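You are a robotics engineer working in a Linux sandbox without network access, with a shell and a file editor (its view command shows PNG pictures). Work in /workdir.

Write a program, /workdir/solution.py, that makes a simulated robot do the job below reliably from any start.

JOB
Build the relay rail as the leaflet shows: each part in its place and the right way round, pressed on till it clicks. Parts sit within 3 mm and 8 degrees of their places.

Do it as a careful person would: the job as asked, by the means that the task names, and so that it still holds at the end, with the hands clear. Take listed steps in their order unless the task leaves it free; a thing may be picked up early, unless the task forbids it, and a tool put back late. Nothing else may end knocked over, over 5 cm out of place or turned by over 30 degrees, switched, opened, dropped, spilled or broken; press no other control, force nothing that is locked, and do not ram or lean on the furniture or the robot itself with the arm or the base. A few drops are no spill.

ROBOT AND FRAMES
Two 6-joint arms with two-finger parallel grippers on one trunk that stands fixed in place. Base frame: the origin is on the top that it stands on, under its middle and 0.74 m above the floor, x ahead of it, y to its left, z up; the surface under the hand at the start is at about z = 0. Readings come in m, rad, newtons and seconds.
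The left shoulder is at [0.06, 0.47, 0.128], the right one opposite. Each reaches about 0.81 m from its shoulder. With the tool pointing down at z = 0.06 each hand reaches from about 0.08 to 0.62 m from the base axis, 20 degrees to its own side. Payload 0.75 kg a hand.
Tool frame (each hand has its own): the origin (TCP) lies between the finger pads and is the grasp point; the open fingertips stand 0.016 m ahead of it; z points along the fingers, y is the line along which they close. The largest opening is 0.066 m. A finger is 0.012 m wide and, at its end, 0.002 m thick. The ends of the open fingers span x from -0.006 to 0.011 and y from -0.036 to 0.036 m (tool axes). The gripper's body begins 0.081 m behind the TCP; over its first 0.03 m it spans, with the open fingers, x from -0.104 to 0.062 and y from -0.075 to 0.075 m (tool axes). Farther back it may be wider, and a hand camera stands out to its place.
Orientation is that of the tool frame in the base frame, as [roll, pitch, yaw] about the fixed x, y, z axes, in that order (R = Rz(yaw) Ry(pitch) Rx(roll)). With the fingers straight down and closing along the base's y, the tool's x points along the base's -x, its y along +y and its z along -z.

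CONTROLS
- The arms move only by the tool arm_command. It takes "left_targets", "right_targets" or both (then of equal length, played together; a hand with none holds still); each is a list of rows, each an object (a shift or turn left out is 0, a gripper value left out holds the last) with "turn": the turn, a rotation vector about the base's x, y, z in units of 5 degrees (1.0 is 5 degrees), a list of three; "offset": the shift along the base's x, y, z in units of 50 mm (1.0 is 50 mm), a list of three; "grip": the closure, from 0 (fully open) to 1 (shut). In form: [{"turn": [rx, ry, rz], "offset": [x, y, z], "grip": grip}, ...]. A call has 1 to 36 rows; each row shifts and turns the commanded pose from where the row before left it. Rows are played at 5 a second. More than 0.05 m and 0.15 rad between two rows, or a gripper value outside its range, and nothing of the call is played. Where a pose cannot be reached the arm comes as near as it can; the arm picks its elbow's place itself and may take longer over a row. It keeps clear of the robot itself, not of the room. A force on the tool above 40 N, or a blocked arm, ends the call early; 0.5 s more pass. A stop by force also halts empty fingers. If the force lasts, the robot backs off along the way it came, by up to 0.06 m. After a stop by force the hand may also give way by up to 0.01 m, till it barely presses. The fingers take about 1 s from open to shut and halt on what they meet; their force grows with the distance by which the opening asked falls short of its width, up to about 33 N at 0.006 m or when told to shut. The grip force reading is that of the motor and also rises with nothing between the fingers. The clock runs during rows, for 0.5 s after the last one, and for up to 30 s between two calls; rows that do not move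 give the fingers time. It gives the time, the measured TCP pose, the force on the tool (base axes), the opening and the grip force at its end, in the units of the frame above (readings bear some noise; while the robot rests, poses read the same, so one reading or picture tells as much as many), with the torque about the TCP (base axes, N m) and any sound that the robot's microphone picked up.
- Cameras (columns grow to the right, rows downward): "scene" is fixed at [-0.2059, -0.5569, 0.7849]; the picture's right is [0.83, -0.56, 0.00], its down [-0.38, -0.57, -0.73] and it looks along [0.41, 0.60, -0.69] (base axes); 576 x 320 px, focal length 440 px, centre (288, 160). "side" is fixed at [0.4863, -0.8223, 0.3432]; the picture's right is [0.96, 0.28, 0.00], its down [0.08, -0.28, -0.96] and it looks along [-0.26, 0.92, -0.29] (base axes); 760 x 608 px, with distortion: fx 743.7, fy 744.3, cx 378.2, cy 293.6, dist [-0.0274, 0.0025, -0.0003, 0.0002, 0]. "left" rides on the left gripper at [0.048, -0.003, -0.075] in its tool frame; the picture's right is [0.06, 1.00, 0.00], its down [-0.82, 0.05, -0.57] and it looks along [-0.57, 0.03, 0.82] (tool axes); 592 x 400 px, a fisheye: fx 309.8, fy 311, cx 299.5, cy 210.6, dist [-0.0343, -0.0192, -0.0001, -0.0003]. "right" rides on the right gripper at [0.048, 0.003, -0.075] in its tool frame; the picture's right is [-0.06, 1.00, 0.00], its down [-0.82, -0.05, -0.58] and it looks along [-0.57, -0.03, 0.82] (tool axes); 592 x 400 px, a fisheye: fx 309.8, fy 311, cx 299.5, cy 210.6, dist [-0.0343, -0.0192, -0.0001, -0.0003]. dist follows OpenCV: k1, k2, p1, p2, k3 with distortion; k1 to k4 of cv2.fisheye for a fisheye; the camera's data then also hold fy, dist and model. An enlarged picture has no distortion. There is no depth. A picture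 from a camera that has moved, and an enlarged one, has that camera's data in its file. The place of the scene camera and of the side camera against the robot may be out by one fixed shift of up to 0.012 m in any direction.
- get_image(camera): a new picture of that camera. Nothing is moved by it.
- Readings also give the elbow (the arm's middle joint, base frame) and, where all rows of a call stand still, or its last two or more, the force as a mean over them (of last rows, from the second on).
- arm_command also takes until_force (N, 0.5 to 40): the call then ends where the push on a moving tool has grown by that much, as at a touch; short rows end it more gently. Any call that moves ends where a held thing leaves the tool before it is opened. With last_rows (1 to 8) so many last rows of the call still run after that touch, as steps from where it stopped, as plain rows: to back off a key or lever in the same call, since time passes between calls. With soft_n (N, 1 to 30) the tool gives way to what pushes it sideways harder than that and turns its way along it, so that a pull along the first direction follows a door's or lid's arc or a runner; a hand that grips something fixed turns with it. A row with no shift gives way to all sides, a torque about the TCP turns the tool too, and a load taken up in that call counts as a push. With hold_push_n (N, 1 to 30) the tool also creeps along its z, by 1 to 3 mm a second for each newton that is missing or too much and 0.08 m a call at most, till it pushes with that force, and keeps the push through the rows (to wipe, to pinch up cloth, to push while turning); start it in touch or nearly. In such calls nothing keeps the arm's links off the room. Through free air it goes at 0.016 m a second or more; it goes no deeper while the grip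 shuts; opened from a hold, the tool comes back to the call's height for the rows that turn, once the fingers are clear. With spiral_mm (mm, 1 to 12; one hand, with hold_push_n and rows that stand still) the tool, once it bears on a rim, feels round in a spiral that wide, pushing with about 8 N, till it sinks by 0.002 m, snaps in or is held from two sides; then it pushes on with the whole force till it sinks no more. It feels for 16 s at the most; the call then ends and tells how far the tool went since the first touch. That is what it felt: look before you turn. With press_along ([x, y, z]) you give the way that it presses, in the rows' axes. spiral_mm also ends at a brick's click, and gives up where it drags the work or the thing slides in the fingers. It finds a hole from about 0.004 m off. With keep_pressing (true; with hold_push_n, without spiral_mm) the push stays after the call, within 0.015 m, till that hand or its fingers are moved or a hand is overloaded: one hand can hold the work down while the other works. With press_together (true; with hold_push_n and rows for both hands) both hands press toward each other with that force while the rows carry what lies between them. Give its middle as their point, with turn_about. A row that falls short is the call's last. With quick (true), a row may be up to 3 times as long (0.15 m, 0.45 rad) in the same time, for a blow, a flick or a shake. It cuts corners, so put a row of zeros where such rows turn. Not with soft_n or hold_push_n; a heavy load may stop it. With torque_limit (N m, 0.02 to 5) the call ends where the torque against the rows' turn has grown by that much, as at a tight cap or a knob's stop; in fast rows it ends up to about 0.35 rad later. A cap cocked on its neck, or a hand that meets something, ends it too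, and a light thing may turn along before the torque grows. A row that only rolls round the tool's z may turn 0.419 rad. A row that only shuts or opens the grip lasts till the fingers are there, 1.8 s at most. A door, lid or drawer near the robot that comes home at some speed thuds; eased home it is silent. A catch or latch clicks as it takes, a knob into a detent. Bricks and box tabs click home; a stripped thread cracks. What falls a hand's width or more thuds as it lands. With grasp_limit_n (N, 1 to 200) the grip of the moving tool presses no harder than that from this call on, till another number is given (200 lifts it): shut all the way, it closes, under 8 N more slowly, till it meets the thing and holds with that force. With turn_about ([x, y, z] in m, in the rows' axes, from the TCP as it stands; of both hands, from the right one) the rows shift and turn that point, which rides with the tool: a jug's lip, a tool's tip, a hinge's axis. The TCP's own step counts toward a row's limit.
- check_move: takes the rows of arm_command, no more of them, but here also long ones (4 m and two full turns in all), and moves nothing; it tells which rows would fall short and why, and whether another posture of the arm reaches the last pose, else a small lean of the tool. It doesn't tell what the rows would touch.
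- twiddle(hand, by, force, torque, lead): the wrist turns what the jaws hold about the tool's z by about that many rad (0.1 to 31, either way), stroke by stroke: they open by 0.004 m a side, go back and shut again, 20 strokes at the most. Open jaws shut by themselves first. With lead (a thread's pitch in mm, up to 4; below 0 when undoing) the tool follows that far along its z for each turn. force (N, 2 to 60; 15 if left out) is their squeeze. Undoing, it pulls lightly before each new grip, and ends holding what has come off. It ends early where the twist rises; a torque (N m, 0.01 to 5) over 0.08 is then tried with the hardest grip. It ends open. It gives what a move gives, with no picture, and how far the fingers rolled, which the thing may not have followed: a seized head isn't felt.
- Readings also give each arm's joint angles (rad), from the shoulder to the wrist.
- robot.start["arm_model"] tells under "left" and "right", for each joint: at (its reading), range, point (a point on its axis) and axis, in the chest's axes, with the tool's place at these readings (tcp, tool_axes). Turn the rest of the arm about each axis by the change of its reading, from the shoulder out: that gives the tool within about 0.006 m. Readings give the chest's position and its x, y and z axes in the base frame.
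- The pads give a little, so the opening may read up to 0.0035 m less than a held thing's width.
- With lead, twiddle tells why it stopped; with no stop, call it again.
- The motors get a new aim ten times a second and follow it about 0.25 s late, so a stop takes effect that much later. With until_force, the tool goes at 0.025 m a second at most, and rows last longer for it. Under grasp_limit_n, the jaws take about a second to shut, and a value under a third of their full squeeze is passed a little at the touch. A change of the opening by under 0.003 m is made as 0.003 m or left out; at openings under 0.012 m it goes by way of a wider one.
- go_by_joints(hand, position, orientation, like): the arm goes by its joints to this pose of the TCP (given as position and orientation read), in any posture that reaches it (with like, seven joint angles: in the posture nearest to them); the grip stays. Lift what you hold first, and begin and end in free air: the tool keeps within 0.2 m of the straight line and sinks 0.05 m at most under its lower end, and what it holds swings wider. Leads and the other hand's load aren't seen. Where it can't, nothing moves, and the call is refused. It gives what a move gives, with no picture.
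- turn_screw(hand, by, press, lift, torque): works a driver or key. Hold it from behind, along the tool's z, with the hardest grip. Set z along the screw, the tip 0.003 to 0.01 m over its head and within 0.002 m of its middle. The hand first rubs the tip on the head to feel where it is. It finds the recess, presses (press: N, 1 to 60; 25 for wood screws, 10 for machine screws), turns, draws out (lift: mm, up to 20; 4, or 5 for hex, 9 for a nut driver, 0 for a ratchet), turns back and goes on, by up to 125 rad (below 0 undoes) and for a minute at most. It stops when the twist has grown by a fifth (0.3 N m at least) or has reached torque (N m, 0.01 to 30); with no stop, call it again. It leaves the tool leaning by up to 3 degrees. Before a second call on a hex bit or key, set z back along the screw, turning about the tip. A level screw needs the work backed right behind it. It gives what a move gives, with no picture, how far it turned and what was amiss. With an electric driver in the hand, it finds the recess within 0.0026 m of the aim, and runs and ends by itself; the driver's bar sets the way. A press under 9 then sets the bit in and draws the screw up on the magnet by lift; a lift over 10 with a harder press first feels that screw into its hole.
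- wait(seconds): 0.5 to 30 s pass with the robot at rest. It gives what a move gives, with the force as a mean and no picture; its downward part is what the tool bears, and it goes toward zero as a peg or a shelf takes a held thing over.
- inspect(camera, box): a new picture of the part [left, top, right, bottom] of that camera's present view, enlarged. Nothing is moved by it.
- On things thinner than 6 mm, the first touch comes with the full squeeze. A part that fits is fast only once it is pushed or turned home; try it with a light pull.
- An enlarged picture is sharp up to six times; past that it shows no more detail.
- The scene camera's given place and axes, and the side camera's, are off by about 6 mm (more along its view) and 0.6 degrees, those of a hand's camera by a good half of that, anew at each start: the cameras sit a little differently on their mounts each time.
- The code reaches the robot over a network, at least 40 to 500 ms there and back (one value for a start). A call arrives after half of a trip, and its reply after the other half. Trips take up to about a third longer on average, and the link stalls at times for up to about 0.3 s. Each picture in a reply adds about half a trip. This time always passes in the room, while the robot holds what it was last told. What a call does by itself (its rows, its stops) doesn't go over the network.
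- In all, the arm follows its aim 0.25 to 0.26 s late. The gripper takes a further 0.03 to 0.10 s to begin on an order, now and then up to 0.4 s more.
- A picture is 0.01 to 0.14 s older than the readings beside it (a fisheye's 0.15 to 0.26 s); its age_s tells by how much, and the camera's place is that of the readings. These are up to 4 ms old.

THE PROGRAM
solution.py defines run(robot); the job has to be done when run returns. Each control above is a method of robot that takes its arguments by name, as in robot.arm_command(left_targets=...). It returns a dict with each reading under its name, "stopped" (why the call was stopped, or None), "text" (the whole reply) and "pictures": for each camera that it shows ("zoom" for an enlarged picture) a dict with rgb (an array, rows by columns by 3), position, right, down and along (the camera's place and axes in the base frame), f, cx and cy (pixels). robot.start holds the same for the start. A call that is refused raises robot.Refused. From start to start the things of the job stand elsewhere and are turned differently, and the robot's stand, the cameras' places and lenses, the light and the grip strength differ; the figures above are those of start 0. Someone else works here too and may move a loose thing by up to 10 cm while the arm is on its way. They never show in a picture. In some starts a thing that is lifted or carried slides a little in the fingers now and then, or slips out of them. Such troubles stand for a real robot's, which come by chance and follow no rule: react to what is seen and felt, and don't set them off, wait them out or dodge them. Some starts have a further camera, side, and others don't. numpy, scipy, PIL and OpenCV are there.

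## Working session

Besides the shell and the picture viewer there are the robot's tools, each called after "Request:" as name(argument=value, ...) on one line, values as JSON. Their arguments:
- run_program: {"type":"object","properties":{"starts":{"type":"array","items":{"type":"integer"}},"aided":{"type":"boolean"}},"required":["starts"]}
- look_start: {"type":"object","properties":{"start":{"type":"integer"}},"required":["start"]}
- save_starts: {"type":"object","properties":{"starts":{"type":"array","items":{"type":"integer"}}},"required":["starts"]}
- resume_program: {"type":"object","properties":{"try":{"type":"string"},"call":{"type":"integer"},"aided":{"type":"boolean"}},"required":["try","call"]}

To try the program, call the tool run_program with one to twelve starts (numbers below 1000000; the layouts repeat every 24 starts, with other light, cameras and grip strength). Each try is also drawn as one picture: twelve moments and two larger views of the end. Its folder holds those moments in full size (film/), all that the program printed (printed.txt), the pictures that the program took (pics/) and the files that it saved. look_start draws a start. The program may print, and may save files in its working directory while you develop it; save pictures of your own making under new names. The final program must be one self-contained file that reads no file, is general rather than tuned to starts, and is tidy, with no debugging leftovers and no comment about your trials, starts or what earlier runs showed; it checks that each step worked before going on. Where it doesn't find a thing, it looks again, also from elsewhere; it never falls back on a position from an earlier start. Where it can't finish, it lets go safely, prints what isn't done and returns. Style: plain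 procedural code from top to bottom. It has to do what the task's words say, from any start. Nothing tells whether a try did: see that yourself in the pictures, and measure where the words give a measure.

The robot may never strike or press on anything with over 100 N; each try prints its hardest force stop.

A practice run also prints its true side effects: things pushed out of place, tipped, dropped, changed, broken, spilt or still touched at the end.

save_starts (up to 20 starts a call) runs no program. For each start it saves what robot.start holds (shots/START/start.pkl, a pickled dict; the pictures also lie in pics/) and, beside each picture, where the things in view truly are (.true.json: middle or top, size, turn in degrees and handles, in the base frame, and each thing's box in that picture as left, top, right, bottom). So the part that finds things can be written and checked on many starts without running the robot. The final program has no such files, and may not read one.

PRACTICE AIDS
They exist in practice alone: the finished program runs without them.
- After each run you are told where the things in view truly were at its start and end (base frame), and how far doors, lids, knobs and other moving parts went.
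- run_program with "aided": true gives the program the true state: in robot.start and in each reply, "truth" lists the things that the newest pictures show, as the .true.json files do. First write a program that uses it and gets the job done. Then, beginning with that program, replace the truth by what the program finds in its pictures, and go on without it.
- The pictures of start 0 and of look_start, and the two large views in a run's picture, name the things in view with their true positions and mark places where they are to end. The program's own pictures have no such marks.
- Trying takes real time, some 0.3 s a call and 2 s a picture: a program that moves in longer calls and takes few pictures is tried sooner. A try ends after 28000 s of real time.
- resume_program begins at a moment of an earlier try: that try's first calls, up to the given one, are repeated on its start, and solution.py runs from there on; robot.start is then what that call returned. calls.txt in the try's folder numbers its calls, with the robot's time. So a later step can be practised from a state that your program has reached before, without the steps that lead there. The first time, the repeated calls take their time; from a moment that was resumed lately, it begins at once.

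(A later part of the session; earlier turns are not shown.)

```bash
cd /workdir && cat src/a_geometry.py src/b_shapes.py
```

```text
"""Builds the relay rail: finds each part with the hand cameras, stands it up, and presses it into its place.

Lengths are in mm, angles in rad, and poses are 4 x 4 matrices. A part's own frame has x along the rail,
y toward the back of the plate and z up.
"""
import itertools

import cv2
import numpy as np
from scipy.optimize import least_squares
from scipy.spatial import ConvexHull, KDTree

cv2.setNumThreads(1)
DEG, UP = np.pi / 180, np.array([0, 0, 1.0])


# ---------------------------------------------------------------- geometry

def unit(v):
    return v / (np.linalg.norm(v, axis=-1, keepdims=True) + 1e-12)


def dot(a, b):
    return np.einsum("...i,...i->...", a, b)


def cross(a, b):
    return a[..., [1, 2, 0]] * b[..., [2, 0, 1]] - a[..., [2, 0, 1]] * b[..., [1, 2, 0]]


def shift(x, y, z):
    pose = np.eye(4)
    pose[:3, 3] = x, y, z
    return pose


def turn(x, y, z):
    pose = np.eye(4)
    pose[:3, :3] = cv2.Rodrigues(np.array([x, y, z], float))[0]
    return pose


def rotation_vector(rotation):
    axis = np.array([rotation[2, 1] - rotation[1, 2], rotation[0, 2] - rotation[2, 0], rotation[1, 0] - rotation[0, 1]])
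    sine, cosine = np.linalg.norm(axis) / 2, (np.trace(rotation) - 1) / 2
    if cosine < -0.999:
        return cv2.Rodrigues(np.ascontiguousarray(rotation))[0].ravel()
    return unit(axis) * np.arctan2(sine, cosine)


def inverse(pose):
    return np.linalg.inv(pose)


def carry(pose, points):
    return np.asarray(points, float) @ pose[:3, :3].T + pose[:3, 3]


def nudged(pose, step):
    """The pose shifted by step[:3] and turned about its own origin by step[3:], both in the outer axes."""
    out = turn(*step[3:]) @ pose
    out[:3, 3] = pose[:3, 3] + step[:3]
    return out


def difference(pose, base):
    """The step that takes base to pose."""
    return np.r_[pose[:3, 3] - base[:3, 3], rotation_vector(pose[:3, :3] @ base[:3, :3].T)]


def apart(pose, base):
    step = difference(pose, base)
    return np.linalg.norm(step[:3]), np.linalg.norm(step[3:])


def span(size):
    return (-size / 2, size / 2) if np.isscalar(size) else size


def box(x, y, z):
    """Corners of a box; each side is a width about zero or a pair of limits."""
    return np.array(list(itertools.product(span(x), span(y), span(z))), float)


def planes_of(corners):
    planes = ConvexHull(corners).equations
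    return planes[np.unique(np.round(planes, 4) + 0.0, axis=0, return_index=True)[1]]


def stack_planes(groups):
    """Convex solids as one array [solid, plane, 4]; short lists are filled up with repeats."""
    most = max(len(group) for group in groups)
    return np.array([group[np.arange(most) % len(group)] for group in groups])


def outside_by(solids, points):
    """How far each point lies outside each convex solid, by the solid's planes."""
    count, most = solids.shape[:2]
    flat = solids.reshape(-1, 4)
    return (flat[:, :3] @ points.T + flat[:, 3:]).reshape(count, most, -1).max(1).T


def hidden(solids, points, eye, slack=0.25):
    """Which points have one of the convex solids between them and the eye."""
    count, most = solids.shape[:2]
    flat = solids.reshape(-1, 4)
    here = (flat[:, :3] @ points.T + flat[:, 3:] + slack).astype(np.float32)
    there = (flat[:, :3] @ eye + flat[:, 3] + slack).astype(np.float32)[:, None]
    fall = here - there + np.float32(1e-6)
    share = here / fall
    enter = np.where(fall > 0, share, 0).reshape(count, most, -1).max(1)
    leave = np.where(fall < 0, share, 1).reshape(count, most, -1).min(1)
    return (np.maximum(enter, 0) < np.minimum(leave, 1)).any(0)


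# ---------------------------------------------------------------- shapes

# Each colour is a range of redness, of blueness and of brightness, measured against the table top.
COLOURS = {"any": (-9, 9, -9, 9, -9, 9), "line": (-9, 9, -9, 9, -9, 9), "blur": (-9, 9, -9, 9, -9, 9),
           "plate": (0.05, 0.21, -0.14, 0.1, -1.0, 0.6), "rail": (0.0, 0.33, -0.25, 0.1, -0.9, 0.7),
           "wood": (0.25, 0.46, -0.38, -0.08, -1.0, 0.3), "hole": (-0.6, 0.55, -0.3, 1.0, -2.0, -0.7),
           "black": (-0.03, 0.55, -0.1, 0.48, -2.0, -0.75), "grey": (0.07, 0.18, 0.0, 0.14, -1.25, 0.25),
           "white": (0.07, 0.24, -0.14, 0.1, -0.8, 0.8), "beige": (0.18, 0.44, -0.42, -0.02, -1.3, 0.0),
           "red": (1.4, 2.5, -0.55, 0.0, -1.3, -0.3), "orange": (0.9, 1.4, -1.9, -0.55, -1.15, 0.0),
           "yellow": (0.25, 0.58, -2.4, -0.6, -0.95, 0.25), "green": (-1.35, -0.5, -1.55, -0.62, -1.35, -0.15),
           "jade": (-2.0, -0.62, -0.74, -0.33, -1.35, -0.15), "blue": (-1.85, -0.5, 0.55, 0.95, -1.35, 0.0),
           "teal": (-2.0, -0.7, 0.2, 0.45, -1.2, -0.1), "navy": (-0.6, 0.1, 0.3, 0.85, -1.8, -0.6),
           "copper": (0.5, 1.0, -1.0, -0.1, -1.1, 0.45)}
COLOUR = {name: number for number, name in enumerate(COLOURS)}


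def solid(colour, corners, bevel=0.0):
    return {"colour": COLOUR[colour], "corners": corners, "planes": planes_of(corners), "bevel": bevel}


def plug(colour, x, y, z, chamfer=(1.5, 2.5)):
    """A block whose lower end is chamfered all round."""
    (x0, x1), (y0, y1), (cut, rise) = span(x), span(y), chamfer
    tip = box((x0 + cut, x1 - cut), (y0 + cut, y1 - cut), (z[0], z[0]))[::2]
    return solid(colour, np.vstack([box(x, y, (z[0] + rise, z[1])), tip]))


def mark(colour, ground, x, y, z, side=None):
    """A flat rectangle on a face; the face's coordinate is given as a list of one number."""
    sides = [x, y, z]
    axis = next(k for k in range(3) if isinstance(sides[k], list))
    level = sides[axis][0]
    sides[axis] = (level, level)
    corners = np.unique(box(*sides), axis=0)[[0, 1, 3, 2]]
    normal = np.eye(3)[axis] * (side or np.sign(level))
    return {"colour": COLOUR[colour], "ground": COLOUR[ground], "corners": corners, "normal": normal}


def along(a, b, spacing, trim=0.0):
    length = np.linalg.norm(b - a)
    count = max(1, round((length - 2 * trim) / spacing))
    return a + unit(b - a) * (trim + (np.arange(count)[:, None] + 0.5) / count * (length - 2 * trim))


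def paint(marks, points, normal, colour):
    """The colours that points of a face have under the marks."""
    colours = np.full(len(points), colour)
    for item in marks:
        if item["normal"] @ normal > 0.9 and item["colour"] != COLOUR["line"]:
            slack = 0.3 * np.abs(item["normal"])
            within = (points > item["corners"].min(0) - slack) & (points < item["corners"].max(0) + slack)
            colours[within.all(1)] = item["colour"]
    return colours


def make_shape(solids, marks=(), spacing=2.0, clear=()):
    """Samples the edges and faces of a union of convex solids. Clear solids fill space but hide nothing."""
    planes = stack_planes([item["planes"] for item in solids])
    edges, faces = [], []

    def filled(points):
        return outside_by(planes, points).min(1) < 0

    def add_edge(points, tangent, wings, normals, colours, bevel):
        if len(points):
            sides = [paint(marks, points + 0.3 * wings[k], normals[k], colours[k]) if colours[k] != COLOUR["line"]
                     else np.full(len(points), colours[k]) for k in (0, 1)]
            shared = np.tile(np.r_[tangent, np.ravel(wings), np.ravel(normals), bevel], (len(points), 1))
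            edges.append(np.column_stack([points, shared, *sides]))

    for item in list(solids) + list(clear):
        corners, colour = item["corners"], item["colour"]
        touching = np.abs(item["planes"][:, :3] @ corners.T + item["planes"][:, 3:]) < 0.02
        for i, j in itertools.combinations(range(len(touching)), 2):
            ends = corners[touching[i] & touching[j]]
            if len(ends) != 2:
                continue
            n1, n2 = item["planes"][i, :3], item["planes"][j, :3]
            w1, w2 = unit(n1 * (n1 @ n2) - n2), unit(n2 * (n1 @ n2) - n1)
            points, tangent = along(ends[0], ends[1], spacing, 0.4), unit(ends[1] - ends[0])
            over1, over2 = filled(points + 0.15 * (n1 + w1)), filled(points + 0.15 * (n2 + w2))
            beyond = filled(points + 0.15 * (n1 + n2))
            add_edge(points[~(over1 | over2 | beyond)], tangent, (w1, w2), (n1, n2), (colour, colour), item["bevel"])
            for covered, free, wing, normal in ((over1, over2, w2, n2), (over2, over1, w1, n1)):
                for corner in (True, False):
                    chosen = points[covered & ~free & (beyond == corner)]
                    if len(chosen):
                        other = solids[outside_by(planes, chosen[:1] - 0.15 * (wing + normal)).argmin()]["colour"]
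                        if corner:
                            add_edge(chosen, tangent, (wing, normal), (normal, wing), (colour, other), 0)
                        elif other > colour:
                            add_edge(chosen, tangent, (wing, -wing), (normal, normal), (colour, other), 0)
        for plane, on_plane in zip(item["planes"], touching):
            normal, ring = plane[:3], corners[on_plane]
            first = unit(cross(normal, np.eye(3)[np.abs(normal).argmin()]))
            axes = np.array([first, cross(normal, first)])
            flat = ring @ axes.T
            grid = [along(flat.min(0)[[k]], flat.max(0)[[k]], 2 * spacing)[:, 0] for k in (0, 1)]
            points = np.array(list(itertools.product(*grid))) @ axes - plane[3] * normal
            points = points[(outside_by(item["planes"][None], points)[:, 0] < 0.02) & ~filled(points + 0.15 * normal)]
            faces.append(np.column_stack([points, np.tile(normal, (len(points), 1)), paint(marks, points, normal, colour)]))
    for item in (item for item in marks if item["colour"] != COLOUR["blur"]):
        normal, middle = item["normal"], item["corners"].mean(0)
        for a, b in zip(item["corners"], np.roll(item["corners"], 1, 0)):
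            points, inward = along(a, b, spacing, 0.4), unit(middle - (a + b) / 2)
            points = points[filled(points - 0.3 * inward - 0.3 * normal) & ~filled(points + 0.3 * normal)]
            add_edge(points, unit(b - a), (inward, -inward), (normal, normal), (item["colour"], item["ground"]), 0)
    edges, faces = np.vstack(edges), np.vstack(faces)
    everything = list(clear) + list(solids)
    corners = np.vstack([item["corners"] for item in everything])
    odd = KDTree(edges[:, :3]).query(edges[:, :3] * [-1, -1, 1])[0] > max(1.6, spacing)
    return {"key": odd, "edge": edges[:, :3], "tangent": edges[:, 3:6], "wings": edges[:, 6:12].reshape(-1, 2, 3),
            "normals": edges[:, 12:18].reshape(-1, 2, 3), "bevel": edges[:, 18], "sides": edges[:, 19:].astype(int),
            "face": faces[:, :3], "facing": faces[:, 3:6], "tint": faces[:, 6].astype(int),
            "opaque": planes, "solids": stack_planes([item["planes"] for item in everything]),
            "hulls": [item["corners"] for item in everything], "corners": corners,
            "middle": (corners.min(0) + corners.max(0)) / 2, "size": np.ptp(corners, axis=0), "spacing": spacing}


def placed(solids, pose):
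    return solids @ inverse(pose)


PLATE_TOP, RAIL_TOP = 8.0, 15.5
FIELDS = [(-124.2, 10), (-110.8, 16), (-94.4, 16), (-78.0, 16), (-61.6, 16), (-44.2, 18), (-9.2, 36), (35.8, 38),
          (76.8, 28), (108.8, 20), (124.2, 10)]


def plate_shape():
    solids = [solid("plate", box(302.4, 120, (0, PLATE_TOP)), 0.5), solid("rail", box(278.4, 25, (PLATE_TOP, 9)))]
    for wall, flange in (((12.5, 13.5), (13.5, 17.5)), ((-13.5, -12.5), (-17.5, -13.5))):
        solids.append(solid("rail", box(278.4, wall, (PLATE_TOP, RAIL_TOP))))
        solids.append(solid("rail", box(278.4, flange, (RAIL_TOP - 1, RAIL_TOP))))
    marks = [mark("yellow", "plate", 260, (-59, -52), [PLATE_TOP + 0.1])]
    marks += [mark("any", "rail", (x - 7.5, x + 7.5), 5, [9.1]) for x in range(-125, 126, 25)]
    marks += [mark("line", "line", (x - width / 2, x + width / 2), 90, [PLATE_TOP + 0.1]) for x, width in FIELDS]
    return make_shape(solids, marks, 7.0)


PLATE = plate_shape()
HOLDER = make_shape([solid("wood", box(420, (107, 157), (0, 14)))], spacing=10)


def about(middle, size):
    return middle - size / 2, middle + size / 2


def both_sides(colour, ground, width, y, z):
    return [mark(colour, ground, [side * width / 2], y, z) for side in (-1, 1)]


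def rail_solids(colour, width, length, shoulder, top_length, height):
    foot = np.array([(x, y, z) for x in span(width) for y, z in ((18, 5), (18, 2.5), (19.5, 0), (length / 2, 0), (length / 2, 5))])
    pieces = box(width, top_length, (shoulder, height)), box(width, length, (5, shoulder)), foot, foot * [1, -1, 1]
    return [solid(colour, corners, 0.3) for corners in pieces]


def terminal_shape(colour):
    marks = [mark("hole", colour, 5, 5, [56])]
    marks += [mark("blur", colour, 9, about(y, 9), [56]) for y in (-14, 14)]
    marks += [mark("blur", colour, 10, [y], (13, 27)) for y in (-30, 30)]
    if colour == "green":
        marks += [item for y in (-6.6, 6.6) for item in both_sides("yellow", colour, 16, about(y, 3.8), (34.2, 56))]
        marks += [mark("yellow", colour, 16, about(y, 3.8), [56]) for y in (-6.6, 6.6)]
    return make_shape(rail_solids(colour, 16, 60, 34, 46, 56), marks)


def end_stop_shape():
    marks = [mark("blur", "beige", 6, about(y, 6), [42]) for y in (-12, 12)]
    marks += [mark("blur", "beige", 5, [y], (27, 39)) for y in (-20, 20)]
    return make_shape(rail_solids("beige", 10, 52, 20.2, 40, 42), marks)


def fuse_terminal_shape():
    marks = [mark("blur", "black", 10, [y], (10, 21)) for y in (-33, 33)]
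    return make_shape(rail_solids("black", 18, 66, 26, 44, 46), marks)


def supply_shape():
    marks = both_sides("teal", "white", 36, (12.5, 22.5), (55, 60))
    marks += [mark("teal", "white", 36, (12.5, 22.5), [60]), mark("teal", "white", 36, [22.5], (55, 60))]
    return make_shape(rail_solids("white", 36, 84, 38, 45, 60), marks, 2.5)


def socket_shape(colour, width, slot):
    holes = [(slot, about(7, 14)), (4, about(18.5, 4)), (10, about(-19.7, 6))]
    return make_shape(rail_solids(colour, width, 80, 20, 53, 32), [mark("hole", colour, x, y, [32]) for x, y in holes])


def bridge_shape():
    pins = [plug("copper", about(x, 4.5), 4.5, (0, 12), (1, 1.7)) for x in (-8.2, 8.2)]
    return make_shape([solid("red", box(30, 9, (12, 28)), 0.5)] + pins, spacing=1.2)


def carrier_shape():
    return make_shape([solid("yellow", box(16, 34, (10, 36)), 0.5), plug("yellow", 10, 26, (0, 10))], spacing=1.4)


def lamp_shape(colour):
    marks = [mark("blur", "black", 5, [y], (2.5, 8)) for y in (-2.5, 2.5)]
    return make_shape([solid(colour, box(15, 10, (8, 29)), 0.5), plug("black", 9, 5, (0, 8), (1.2, 2))], marks, 1.0)


def relay_shape(colour, width, length, height, slot):
    cover = solid(colour, box(width - 0.6, length - 0.6, (12, height)), 0.8)
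    solids = [solid("black", box(width, length, (8, 12))), plug("black", slot - 1, 13, (0, 8)),
              plug("black", 3, about(11.5, 3), (3, 8), (0.7, 1)), solid("navy", box(width - 4, about(length / 2 - 5, 6), (height, height + 1)))]
    marks = both_sides("blur", "black", slot - 1, 11, (2.5, 8))
    if colour != "any":
        return make_shape([cover] + solids, marks + [mark("blur", colour, width - 4, [0.3 - length / 2], (16, height - 5))], 1.5)
    solids += [solid("copper", drum(8.6, 18, 44) - [0, 4, 0]), solid("white", box(width - 5, about(0.3 - length / 2, 0.6), (19.5, 52.5)))]
    return make_shape(solids, marks, 1.5, [cover])


def drum(radius, low, high):
    angles = (np.arange(8) + 0.5) * np.pi / 4
    return np.array([(1.08 * radius * np.cos(angle), 1.08 * radius * np.sin(angle), z) for angle in angles for z in (low, high)])


SHAPES = {"end stop": end_stop_shape(), "earth terminal": terminal_shape("green"), "neutral terminal": terminal_shape("blue"),
          "line terminal": terminal_shape("grey"), "fuse terminal": fuse_terminal_shape(), "power supply": supply_shape(),
          "black socket": socket_shape("black", 38, 15), "blue socket": socket_shape("blue", 28, 13),
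          "grey socket": socket_shape("grey", 20, 9), "bridge": bridge_shape(), "fuse carrier": carrier_shape(),
          "red lamp": lamp_shape("red"), "green lamp": lamp_shape("jade"), "yellow lamp": lamp_shape("yellow"),
          "clear relay": relay_shape("any", 34, 34, 57, 15), "orange relay": relay_shape("orange", 22, 28, 47, 13),
          "white relay": relay_shape("white", 15, 30, 43, 9)}
```

```bash
cd /workdir && cat src/c_vision.py src/d_arm.py src/e_room.py src/f_motion.py
```

```text
# ---------------------------------------------------------------- vision

TONE = np.float32([[1.6, 0, 0], [-1.6, -1.2, 0], [0, 1.2, 0]]) + np.float32([-0.05, -0.22, 1]) / 3
RANGES = np.float32(list(COLOURS.values())).reshape(-1, 3, 2)


def toned(view, point=None, radius=None):
    """The view, or its part round a point, at five scales and with its colours as shares of the table's."""
    rgb, blocked, corner = view["rgb"], view["blocked"], np.zeros(2, int)
    if point is not None:
        pixels = pixels_of(view, point + box(2, 2, 0) @ view["pose"][:3, :3].T * radius * 1.2)
        corner = np.clip(pixels.min(0), 0, np.array(blocked.shape[::-1]) - 32).astype(int)
        end = np.maximum(pixels.max(0), corner + 32).astype(int)
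        rgb, blocked = (image[corner[1]:end[1], corner[0]:end[0]] for image in (rgb, blocked))
    curves = ((np.arange(256)[:, None, None] / view["table"] + 0.18) / 1.18).astype(np.float32)
    levels = [cv2.GaussianBlur(cv2.LUT(rgb, curves), (0, 0), 0.7)]
    for _ in range(4):
        levels.append(cv2.pyrDown(levels[-1]))
    return dict(view, rgb=rgb, blocked=blocked, levels=levels, centre=view["centre"] - corner)


def pixels_of(view, points):
    local = (points - view["pose"][:3, 3]) @ view["pose"][:3, :3]
    return local[..., :2] / np.maximum(local[..., 2:], 1) * view["focal"] + view["centre"]


def rays_of(view, pixels):
    flat = (np.asarray(pixels, float) - view["centre"]) / view["focal"]
    return np.concatenate([flat, np.ones_like(flat[..., :1])], -1) @ view["pose"][:3, :3].T


def in_sight(view, pixels, margin=2):
    height, width = view["blocked"].shape
    x, y = pixels[..., 0], pixels[..., 1]
    seen = (x > margin) & (y > margin) & (x < width - 1 - margin) & (y < height - 1 - margin)
    return seen & (view["blocked"][(y * seen).astype(int), (x * seen).astype(int)] == 0)


def sample(view, pixels, level):
    spots = (pixels / 2 ** level).astype(np.float32)
    return cv2.remap(view["levels"][level], spots, None, cv2.INTER_LINEAR, borderMode=cv2.BORDER_REPLICATE)


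def tones_of(shares):
    """Two hues and a brightness, all zero on the table top."""
    return np.log(shares) @ TONE


def likeness(colours, tones):
    """How well tones pass for colours, from 0 to 1."""
    middle, half = RANGES.mean(2)[colours], np.ptp(RANGES, axis=2)[colours] / 2
    excess = np.maximum(np.abs(tones - middle) - half, 0) / (0.02 + 0.35 * half)
    return 1 / (1 + dot(excess, excess)) ** 2


def outline(shape, pose, view, screens=None):
    """The shape's edge samples that the view shows, with the colours expected before and behind each edge."""
    camera = inverse(view["pose"]) @ pose
    eye = inverse(camera)[:3, 3]
    sight = unit(eye - shape["edge"])
    facing = dot(shape["normals"], sight[:, None])
    local = carry(camera, shape["edge"])
    pixels = local[:, :2] / np.maximum(local[:, 2:], 1) * view["focal"] + view["centre"]
    keep = np.flatnonzero((facing.max(1) > 0.12) & (local[:, 2] > 15) & in_sight(view, pixels))
    keep = keep[~hidden(shape["opaque"], shape["edge"][keep], eye)] if len(keep) else keep
    if screens is not None and len(keep):
        keep = keep[~hidden(screens, carry(pose, shape["edge"][keep]), view["pose"][:3, 3])]
    sight, facing, tangent, wings = sight[keep], facing[keep], shape["tangent"][keep], shape["wings"][keep]
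    across = cross(tangent, sight)
    weight = np.linalg.norm(across, axis=1)
    rows = np.arange(len(keep))
    front = facing.argmax(1)
    across = unit(across) * -np.sign(dot(across, wings[rows, front]))[:, None]
    rim = facing.min(1) < 0.03
    normals = shape["normals"][keep]
    inset = -shape["bevel"][keep] * np.abs(dot(normals, across[:, None])).min(1) * rim
    points = shape["edge"][keep] + inset[:, None] * across
    local = carry(camera, points)
    direction = unit((across @ camera[:3, :3].T)[:, :2])
    slope = np.column_stack([direction, -dot(direction, local[:, :2]) / local[:, 2]]) * (view["focal"] / local[:, 2:])
    behind = np.where(rim, -1, shape["sides"][keep, 1 - front])
    return {"points": carry(pose, points), "pixels": local[:, :2] / local[:, 2:] * view["focal"] + view["centre"],
            "direction": direction, "slope": slope @ view["pose"][:3, :3].T, "before": shape["sides"][keep, front],
            "behind": behind, "weight": weight, "index": keep}


def edge_peaks(view, lines, level, reach):
    """The places (in pixels) and qualities of the best three edges across each sample."""
    steps = np.arange(-reach - 3, reach + 4) * 2.0 ** level
    spots = lines["pixels"][:, None] + steps[:, None] * lines["direction"][:, None]
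    sideways = (lines["direction"] @ [[0, 1], [-1, 0]] * 1.5 * 2 ** level)[:, None]
    shares = (sample(view, spots, level) + sample(view, spots + sideways, level) + sample(view, spots - sideways, level)) / 3
    plain, tones = shares @ TONE, tones_of(shares)
    change, contrast = plain[:, 3:-1] - plain[:, 1:-3], tones[:, 4:-2] - tones[:, 2:-4]
    dip = np.maximum(np.minimum(plain[:, 4:, 2], plain[:, :-4, 2]) - plain[:, 2:-2, 2], 0) * 1.5
    drawn = (lines["before"] == COLOUR["line"])[:, None]
    strength = np.where(drawn, dip, np.sqrt(dot(change, change)))
    left, middle, right = strength[:, :-2], strength[:, 1:-1], strength[:, 2:]
    contrast = np.where(drawn, middle ** 2, dot(contrast, contrast))
    quality = ((middle > left) & (middle >= right)) * contrast / (contrast + 0.04 ** 2 + (0.03 / plain[:, 3:-3, 2]) ** 2)
    quality *= np.sqrt(middle / (cv2.dilate(middle, np.ones((1, 7), np.uint8)) + 1e-6))
    quality *= 0.1 + 0.9 * likeness(lines["before"][:, None], tones[:, :-6])
    quality *= 0.1 + 0.9 * likeness(np.maximum(lines["behind"], 0)[:, None], tones[:, 6:])
    place = np.arange(-reach, reach + 1) + 0.5 * (right - left) / np.maximum(2 * middle - left - right, 1e-6)
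    best = np.argsort(-quality, axis=1)[:, :3]
    return np.take_along_axis(np.clip(place, -99, 99), best, 1) * 2 ** level, np.take_along_axis(quality, best, 1)


def fit_pose(shape, pose, views, doubt, prior=None, screens=None):
    """Moves a pose that may be off by doubt (mm) till the shape's edges lie on those in the views.

    prior is a pose of the shape's middle with a 6 x 6 weight. Returns the pose, a score from 0 to 1 and the
    6 x 6 weight that the pictures give the result.
    """
    middle = shift(*shape["middle"])
    centred = pose @ middle
    anchor, firmness = (prior[0] @ middle, prior[1]) if prior else (centred, np.diag([0.002] * 3 + [2.0] * 3))
    scales = [view["focal"] / max(carry(inverse(view["pose"]), centred[:3, 3])[2], 60) for view in views]
    score, certainty, finest = 0.0, np.zeros((6, 6)), 0
    while finest < 2:
        finest += doubt * max(scales) < 5
        rows, places, qualities, weights, widths, grains = [], [], [], [], [], []
        for view, scale in zip(views, scales):
            lines = outline(shape, centred @ inverse(middle), view, screens)
            if len(lines["index"]) < 4:
                continue
            level = int(np.clip(np.ceil(np.log2(max(doubt * scale, 1) / 10)), 0, 4))
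            place, quality = edge_peaks(view, lines, level, int(np.clip(doubt * scale / 2 ** level + 2, 4, 14)))
            rows.append(np.hstack([lines["slope"], cross(lines["points"] - centred[:3, 3], lines["slope"])]))
            places.append(place)
            qualities.append(quality)
            weights.append(lines["weight"] * np.where(lines["before"] == lines["behind"], 0.5, 1))
            widths.append(np.full(len(place), max(doubt * scale * 0.6, 2.0)))
            grains.append(np.full(len(place), max(2 ** level, 0.2 * scale)))
        if not rows:
            return pose, 0.0, certainty
        rows, places, qualities = np.vstack(rows), np.vstack(places), np.vstack(qualities)
        weights, widths, grains = np.concatenate(weights), np.concatenate(widths), np.concatenate(grains)
        step, away = np.zeros(6), difference(centred, anchor)
        for narrowing in (1.0, 0.85, 0.7, 0.6, 0.5, 0.4):
            width = np.maximum(widths * narrowing, grains)
            misses = places - (rows @ step)[:, None]
            votes = qualities * np.exp(-0.5 * (misses / width[:, None]) ** 2)
            shares = votes / (votes.sum(1, keepdims=True) + 0.3) * (weights / width ** 2)[:, None]
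            certainty = (rows.T * shares.sum(1)) @ rows
            step += np.linalg.solve(certainty + firmness, rows.T @ (shares * misses).sum(1) - firmness @ (away + step))
        centred = nudged(centred, step)
        score = float(votes.max(1) @ weights / (weights.sum() + 3))
        doubt *= 0.45
    return centred @ inverse(middle), score, certainty


def patches_of(shape, pose, view, screens=None):
    """The shape's face samples that the view shows: their pixels, colours and apparent sizes."""
    eye = carry(inverse(pose), view["pose"][:3, 3])
    areas, pixels = dot(shape["facing"], unit(eye - shape["face"])), pixels_of(view, carry(pose, shape["face"]))
    keep = np.flatnonzero((areas > 0.2) & in_sight(view, pixels))
    solids = [shape["opaque"]] + ([] if screens is None else [screens @ pose])
    for group in solids:
        keep = keep[~hidden(group, shape["face"][keep], eye)] if len(keep) else keep
    return pixels[keep], shape["tint"][keep], areas[keep]


# ---------------------------------------------------------------- arms

UPPER_ARM, FOREARM, HAND = np.array([59.55, 0, 300]), 300.0, 199.75
LOWEST = np.array([-2.9, -1.2, 0.45, -2.6, 0.33, -2.93])
HIGHEST = np.array([2.9, 1.12, 2.85, 2.6, 2.08, 2.93])
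NEVER = 1e5
SIGNS = {"left": np.array([-1, 1, 1, -1, 1, -1.0]), "right": np.ones(6)}


def spins(axis, angles):
    """Rotation matrices about one of the coordinate axes."""
    out = np.zeros(np.shape(angles) + (3, 3))
    i, j = (axis + 1) % 3, (axis + 2) % 3
    out[..., axis, axis] = 1
    out[..., i, i] = out[..., j, j] = np.cos(angles)
    out[..., j, i], out[..., i, j] = np.sin(angles), -np.sin(angles)
    return out


def links(joints):
    """The elbow, the wrist, the tool's pose and the joints' axes, as seen from the shoulder."""
    frame, frames, axes = np.eye(3), [], []
    for number, axis in enumerate((2, 1, 1, 2, 1, 2)):
        frame = frame @ spins(axis, joints[..., number])
        frames.append(frame)
        axes.append(frame[..., axis])
    elbow = frames[1] @ UPPER_ARM
    wrist = elbow + FOREARM * axes[3]
    tool = np.tile(np.eye(4), joints.shape[:-1] + (1, 1))
    tool[..., :3, :3], tool[..., :3, 3] = frame, wrist + HAND * axes[5]
    return elbow, wrist, tool, np.stack(axes, -2)


def jacobian(joints):
    elbow, wrist, tool, axes = links(joints)
    pivots = np.array([0 * elbow, 0 * elbow, elbow, wrist, wrist, wrist])
    return np.vstack([cross(axes, tool[:3, 3] - pivots).T, axes.T])


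def shoulder_joints(wrist):
    """The first three joints that bring the wrist to a place."""
    upper, lean = np.linalg.norm(UPPER_ARM), np.arctan2(UPPER_ARM[0], UPPER_ARM[2])
    bend = np.arccos(np.clip((dot(wrist, wrist) - upper ** 2 - FOREARM ** 2) / (2 * upper * FOREARM), -1, 1))
    slant = np.arctan2(np.hypot(wrist[..., 0], wrist[..., 1]), wrist[..., 2])
    lift = slant - np.arctan2(FOREARM * np.sin(bend), upper + FOREARM * np.cos(bend)) - lean
    return np.stack([np.arctan2(wrist[..., 1], wrist[..., 0]), lift, bend + lean], -1)


def tool_at(arm, joints):
    """Where the tool truly is at these joint readings."""
    return arm["shoulder"] @ links(joints + arm["offsets"])[2]


def tool_of(arm):
    return tool_at(arm, arm["joints"])


def joints_for(arm, tools):
    """The joint readings that truly bring the tool to these poses."""
    tools = inverse(arm["shoulder"]) @ tools
    first = shoulder_joints(tools[..., :3, 3] - HAND * tools[..., :3, 2])
    forearm = spins(2, first[..., 0]) @ spins(1, first[..., 1] + first[..., 2])
    hand = np.swapaxes(forearm, -1, -2) @ tools[..., :3, :3]
    last = [np.arctan2(hand[..., 1, 2], hand[..., 0, 2]), np.arccos(np.clip(hand[..., 2, 2], -1, 1)),
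            np.arctan2(hand[..., 2, 1], -hand[..., 2, 0])]
    return np.concatenate([first, np.stack(last, -1)], -1) - arm["offsets"]


def within_reach(joints):
    return ((joints > LOWEST) & (joints < HIGHEST)).all(-1)


def strain(joints):
    """What a posture costs for being near a joint's limit, or stretched at the elbow or the wrist."""
    spare = np.minimum((joints - LOWEST) / [0.2, 0.2, 0.35, 0.3, 0.45, 0.25], (HIGHEST - joints) / [0.2, 0.1, 0.2, 0.3, 0.15, 0.25])
    return 12 * (np.clip(1 - spare, 0, 1) ** 2).sum(-1) + NEVER * (spare.min(-1) < 0.1)


def take_readings(arm, reply):
    """Notes a reply's readings; the pose is read more finely than the joints, so it sharpens them."""
    name = arm["name"]
    roll, pitch, yaw = reply[name + "_orientation"]
    read = shift(*(np.array(reply[name + "_position"]) * 1000 - arm["origin"]))
    read[:3, :3] = spins(2, yaw) @ spins(1, pitch) @ spins(0, roll)
    joints = np.array(reply[name + "_joint angles"])[[0, 1, 3, 4, 5, 6]] * SIGNS[name]
    weights = np.repeat([1 / 0.11, 1 / 0.0007], 3)
    rows = np.vstack([jacobian(joints) * weights[:, None], np.eye(6) / 0.0007])
    misses = np.r_[difference(read, links(joints)[2]) * weights, np.zeros(6)]
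    arm["joints"] = joints + np.linalg.lstsq(rows, misses, rcond=None)[0]
    arm["opening"] = reply[name + "_opening"] * 1000


# ---------------------------------------------------------------- the room and the hand in it

FINGER = np.array([[16, -1.7, 8.7, 0.2, 2], [11, -5.5, 10.5, 0.6, 4], [0, -8.5, 12.5, 1.5, 7.5], [-37, -22, 20.5, 4.4, 24],
                   [-51, -27.5, 29, 5.5, 26.5]])
PAD = np.array([(x, 0, z) for x in (-1, 3.5, 8) for z in (15.5, 13, 10)])
PINCH = PAD.mean(0)
HOUSINGS = [box(56, 150, (-105, -75)), box((-40, 20), 44, (-140, -105)), box((-118, -60), 44, (-143, -97)),
            box((35, 62), 40, (-92, -66))]


def finger_ring(z):
    """Points round a finger's section; a row of FINGER is z, the limits in x, and the inner and outer face."""
    back, front, inner, outer = (np.interp(-z, -FINGER[:, 0], FINGER[:, k]) for k in range(1, 5))
    return [(x, y, z) for x in np.linspace(back, front, 3 if z > 3 else 4) for y in (inner, outer)]


def hand_balls():
    """The fingers and the rest of the hand as balls: centre, radius, and the way in which opening moves them."""
    balls = []
    for z, side in itertools.product((16, 12, 8, 4, 0, -5, -11, -18, -26, -35, -44, -51), (-1, 1)):
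        balls += [(x, side * y, z, max(0, 4 - z) * 0.06, side) for x, y, z in finger_ring(z)]
    balls += [(x, side * 14, -63, 15, side) for x in (-10, 10) for side in (-1, 1)]
    for corners in HOUSINGS:
        ranges = [np.linspace(low + 11, high - 11, 2 + int(high - low - 23) // 20) for low, high in corners[[0, -1]].T]
        balls += [(*centre, 19, 0) for centre in itertools.product(*ranges)]
    return np.array(balls + [(0, 0, z, 48, 0) for z in (-150, -175, -200)], float)


HAND_BALLS = hand_balls()


def finger_hulls(opening):
    finger = np.array([point for z in FINGER[:, 0] for point in finger_ring(z)]) + [0, opening / 2, 0]
    pieces = [finger[finger[:, 2] >= -37], finger[finger[:, 2] <= -37], box(40, (opening / 2 + 3, opening / 2 + 26), (-79, -51))]
    return [piece * [1, side, 1] for piece in pieces for side in (-1, 1)]


def obstacle(solids, corners):
    return {"solids": solids, "corners": corners, "low": corners.min(0), "high": corners.max(0)}


def block(corners):
    return obstacle(planes_of(corners)[None], corners)


def body(shape, pose):
    return obstacle(placed(shape["solids"], pose), carry(pose, shape["corners"]))


def lying(cell, but=None):
    """The parts whose place is known, apart from those in a hand."""
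    held = [arm["part"] for arm in cell["arms"]] + [but]
    return [part for part in cell["parts"] if part["pose"] is not None and not any(part is other for other in held)]


def bodies(cell, but=None):
    return [body(part["shape"], part["pose"]) for part in lying(cell, but)]


def fixtures_round(arms):
    """The plate and holder, the leaflets, the walls, the next kit on the bench, and the robot's feet and trunk."""
    feet = [arm["shoulder"][:3, 3] * [1, 1, 0] for arm in arms]
    trunk = (feet[0] + feet[1]) / 2 - [0, arms[0]["origin"][0], 0]
    leaflet = np.vstack([box(424, (200, 400), (-1, 2)), box(424, (345, 400), (270, 272))])
    shapes = [leaflet, leaflet + [772, 0, 0], box((-900, -596), 2000, (-1, 900)), box(3000, (440, 900), (-1, 900)),
              box((420, 1100), (-66, 172), (-1, 30)), box((570, 1100), (110, 172), (-1, 140)), drum(53, -1, 40) + trunk,
              drum(42, -1, 95) + trunk, np.vstack([drum(28, 80, 81), drum(28, 900, 901) - [0, 200, 0]]) + trunk]
    shapes += [drum(radius, -1, height) + foot for foot in feet for radius, height in ((102, 14), (70, 80), (60, 150))]
    return [body(PLATE, np.eye(4)), body(HOLDER, np.eye(4))] + [block(corners) for corners in shapes]


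def partner(cell, arm):
    return next(other for other in cell["arms"] if other is not arm)


def room_for(cell, arm):
    """All that is in an arm's way, with room for the other arm to sink."""
    other = partner(cell, arm)
    elbow, wrist = (carry(other["shoulder"], point) for point in links(other["joints"] + other["offsets"])[:2])
    hand = carry(tool_of(other), np.vstack(HOUSINGS + finger_hulls(66) + [box(80, 80, (-240, -150))]) * [1.1, 1.1, 1])
    cube = box(100, 100, (-90, 50))
    shapes = [(hand, hand - 40 * UP), (cube + other["shoulder"][:3, 3], cube + elbow), (cube + elbow, cube + wrist)]
    return [block(np.vstack(ends)) for ends in shapes] + cell["fixtures"] + bodies(cell)


def gaps(obstacles, points, radii=0.0, enough=12.0):
    """The least gap between each set of balls and the obstacles or the table, up to what is enough."""
    radii = np.broadcast_to(radii, points.shape[:-1]).ravel()
    flat = points.reshape(-1, 3)
    least = np.minimum(flat[:, 2] - radii, enough)
    x, y, z = np.ascontiguousarray(flat.T)
    reach = radii + enough
    low, high = flat.min(0) - reach.max(), flat.max(0) + reach.max()
    for item in obstacles:
        if (item["low"] < high).all() and (item["high"] > low).all():
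            near = np.flatnonzero((z - reach < item["high"][2]) & (x + reach > item["low"][0]) & (x - reach < item["high"][0]))
            near = near[(y[near] + reach[near] > item["low"][1]) & (y[near] - reach[near] < item["high"][1])]
            if len(near):
                least[near] = np.minimum(least[near], outside_by(item["solids"], flat[near]).min(1) - radii[near])
    return least.reshape(points.shape[:-1]).min(-1)


def spread(poses, points):
    """The points carried by each of many poses."""
    return points @ np.swapaxes(poses[..., :3, :3], -1, -2) + poses[..., None, :3, 3]


def hand_gaps(obstacles, tools, opening, enough=12.0):
    balls = HAND_BALLS[:, :3] + np.asarray(opening)[..., None, None] / 2 * HAND_BALLS[:, 4:] * [0, 1, 0]
    return gaps(obstacles, spread(tools, balls), HAND_BALLS[:, 3], enough)


def arm_gaps(obstacles, arm, joints):
    elbow, wrist, _, axes = links(joints + arm["offsets"])
    heel = 0.96 * elbow - 0.19 * cross(axes[..., 1, :], elbow)
    points = [heel + side * axes[..., 1, :] for side in (-28, 28)] + [elbow + (wrist - elbow) * share for share in (0, 0.2, 0.4, 0.6, 0.8)]
    return gaps(obstacles, carry(arm["shoulder"], np.stack(points, -2)), np.array([32, 32, 58, 50, 45, 45, 45]))


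# ---------------------------------------------------------------- moving

PLAY = np.array([2.6, 9.8, 7.0, 2.2, 2.9, 2.3]) / 1000
STIFFNESS = np.array([90, 310, 330, 75, 95, 13]) * 1000
DROOP = np.array([0, 22.8, 18.8, 83, 29, 0]) / 1e6


def sag(joints):
    """How far the joints give under the arm's own weight."""
    elbow, wrist, tool, axes = links(joints)
    tip = tool[..., :3, 3]
    levers = [tip, wrist + (elbow + tip) / 2, wrist + tip / 2 - 1.5 * elbow] + [(tip - wrist) / 2] * 3
    return -cross(axes, np.stack(levers, -2))[..., 2] * DROOP


def command(cell, arm, rows):
    """Plays rows and notes the readings and sounds. Returns whether all of them were played."""
    reply = cell["robot"].arm_command(**{arm["name"] + "_targets": rows})
    take_readings(arm, reply)
    cell["heard"] += reply.get("heard", "") + " "
    if reply["stopped"] or any("out of reach" in key for key in reply):
        arm.update(aim=links(arm["joints"] - sag(arm["joints"]))[2], goal=arm["joints"], in_step=False)
        return False
    return True


def grip(cell, arm, opening):
    command(cell, arm, [{"grip": float(np.clip(1 - opening / 66, 0, 1))}])


def drive(cell, arm, path, opening=None, rest=1, force=0.0):
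    """Follows a joint path, aiming beyond it by the joints' friction and sag, and by what bears down with force (N)."""
    path = np.vstack([arm["goal"], path])
    ways = np.clip(np.diff(path, axis=0) / 0.0004, -1, 1)
    joints, load = path[-1] + arm["offsets"], np.array([0, 0, -force])
    torques = jacobian(joints).T @ np.r_[load, cross(links(joints)[2][:3, :3] @ PINCH, load)]
    aims = path + np.vstack([ways[:1], ways]) * PLAY - sag(path) + arm["trim"] + torques / STIFFNESS
    arm["goal"], rows = path[-1], []
    for pose in links(aims)[2]:
        step = difference(pose, arm["aim"])
        step = np.round(step / max(1, np.linalg.norm(step[:3]) / 49.5, np.linalg.norm(step[3:]) / 0.148), 6)
        rows.append({"offset": (step[:3] / 50).tolist(), "turn": (step[3:] / (5 * DEG)).tolist()})
        arm["aim"] = nudged(arm["aim"], step)
    if opening is not None:
        rows[0]["grip"] = float(np.clip(1 - opening / 66, 0, 1))
    rows += [{"offset": [0, 0, 0]}] * rest
    return all(command(cell, arm, rows[first:first + 36]) for first in range(0, len(rows), 36))


def get_in_step(cell, arm):
    """Rises a little by the joints, after which the commanded pose is known again."""
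    aim = shift(0, 0, 15) @ links(arm["joints"])[2]
    angles = [np.arctan2(aim[2, 1], aim[2, 2]), -np.arcsin(aim[2, 0]), np.arctan2(aim[1, 0], aim[0, 0])]
    try:
        take_readings(arm, cell["robot"].go_by_joints(hand=arm["name"], position=((aim[:3, 3] + arm["origin"]) / 1000).tolist(),
                                                      orientation=np.array(angles).tolist(),
                                                      like=np.insert(arm["joints"] * SIGNS[arm["name"]], 2, 0).tolist()))
        arm.update(aim=aim, goal=arm["joints"], in_step=True)
    except cell["robot"].Refused:
        arm["goal"] = arm["joints"]


def paced(arm, path, pace):
    """Thins a dense joint path to rows of at most pace mm that ease in and out."""
    steps = np.diff(tool_at(arm, path), axis=0)
    efforts = [np.linalg.norm(steps[:, :3, 3], axis=1) / pace, np.linalg.norm(steps[:, :3, :3], axis=(1, 2)) / 0.175,
               np.abs(np.diff(path, axis=0)).max(1) / 0.2]
    effort = np.r_[0, np.cumsum(np.max(efforts, 0) + 1e-9)]
    order = np.arange(int(effort[-1] + 2.6) if effort[-1] > 0.5 else 1)
    shares = np.minimum(1, 0.3 + 0.4 * np.minimum(order, order[::-1]))
    marks = np.cumsum(shares) / shares.sum() * effort[-1]
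    return np.column_stack([np.interp(marks, effort, column) for column in path.T])


def straight(arm, start, end):
    """The joints along a straight move of the tool."""
    step = difference(end, start)
    return joints_for(arm, np.array([nudged(start, step * share) for share in np.linspace(0, 1, 9)]))


def glide(cell, arm, tool, pace=12, **options):
    return drive(cell, arm, paced(arm, straight(arm, tool_at(arm, arm["goal"]), tool), pace), **options)


def steer(cell, arm, tool, offsets, tolerance, tries=4):
    """Goes to a pose by way of these offsets from it, mending the aim till the readings show the fingertips there.

    Returns False where the hand is held up on its way.
    """
    stages = [shift(*offset) @ tool for offset in offsets] + [tool] * tries
    for number, stage in enumerate(stages):
        arm["goal"] = arm["joints"]
        if not glide(cell, arm, stage, 10):
            return False
        miss = carry(tool_of(arm), PINCH) - carry(stage, PINCH)
        log("steer", number, miss.round(1))  # DEV
        if np.linalg.norm(miss) > (4 if number else 7):
            return False
        arm["trim"] = arm["trim"] + 0.8 / (1 + 0.6 * number) * (arm["goal"] - arm["joints"])
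        if stage is tool and np.linalg.norm(miss / tolerance) < 1 + 0.12 * (number - len(offsets)):
            break
    return True


def rise(cell, arm, height):
    arm["goal"] = arm["joints"]
    return glide(cell, arm, shift(0, 0, height) @ tool_of(arm), rest=2)


def swing(arm, start, end, lift, bow):
    """A joint path on which the wrist goes straight, but for an arch upward and a bow to the side."""
    shares = np.linspace(0, 1, 41)[:, None]
    progress = np.interp(shares, [0, 0.12, 0.88, 1], [0, 0.02, 0.98, 1]) if lift else shares
    path = start + (end - start) * progress + arm["offsets"]
    wrists = links(path[[0, -1]])[1]
    wrists = wrists[0] + (wrists[1] - wrists[0]) * progress + np.sin(np.pi * progress) * bow
    wrists[:, 2:] += lift * np.sin(np.pi / 2 * np.minimum(1, 5 * np.minimum(shares, 1 - shares)))
    path[:, :3] = shoulder_joints(wrists)
    return path - arm["offsets"]


def route(cell, arm, start, end):
    """The lowest free path between two postures, for the arm and what it holds."""
    obstacles = room_for(cell, arm)
    best, best_gap = None, -np.inf
    for bow, lift in itertools.product(([0, 0, 0], [90, 0, 0], [-70, 0, 0]), (0, 25, 55, 100)):
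        path = swing(arm, start, end, lift, bow)
        tools = tool_at(arm, path)
        gap = np.minimum(hand_gaps(obstacles, tools, arm["opening"]), arm_gaps(obstacles, arm, path))
        if arm["part"]:
            gap = np.minimum(gap, gaps(obstacles, spread(tools @ arm["hold"], arm["part"]["shape"]["edge"][::5])))
        wanted = np.minimum(12, np.minimum(gap[0] + np.arange(41), gap[-1] + np.arange(41)[::-1]))
        spare = (gap - wanted).min() - 100 * (path[:, 2].min() < min(0.42, start[2]) - 0.01 or path[:, 2].max() > 2.95)
        if spare > best_gap:
            best, best_gap = path, spare
        if spare > -2:
            break
    return best if best_gap > -10 else None


def travel(cell, arm, joints, **options):
    if not arm["in_step"]:
        get_in_step(cell, arm)
    arm["trim"] = arm["trim"] * np.exp(-2 * np.abs(joints - arm["goal"]).max())
    path = route(cell, arm, arm["goal"], joints)
    return path is not None and drive(cell, arm, paced(arm, path, 38), **options)
```

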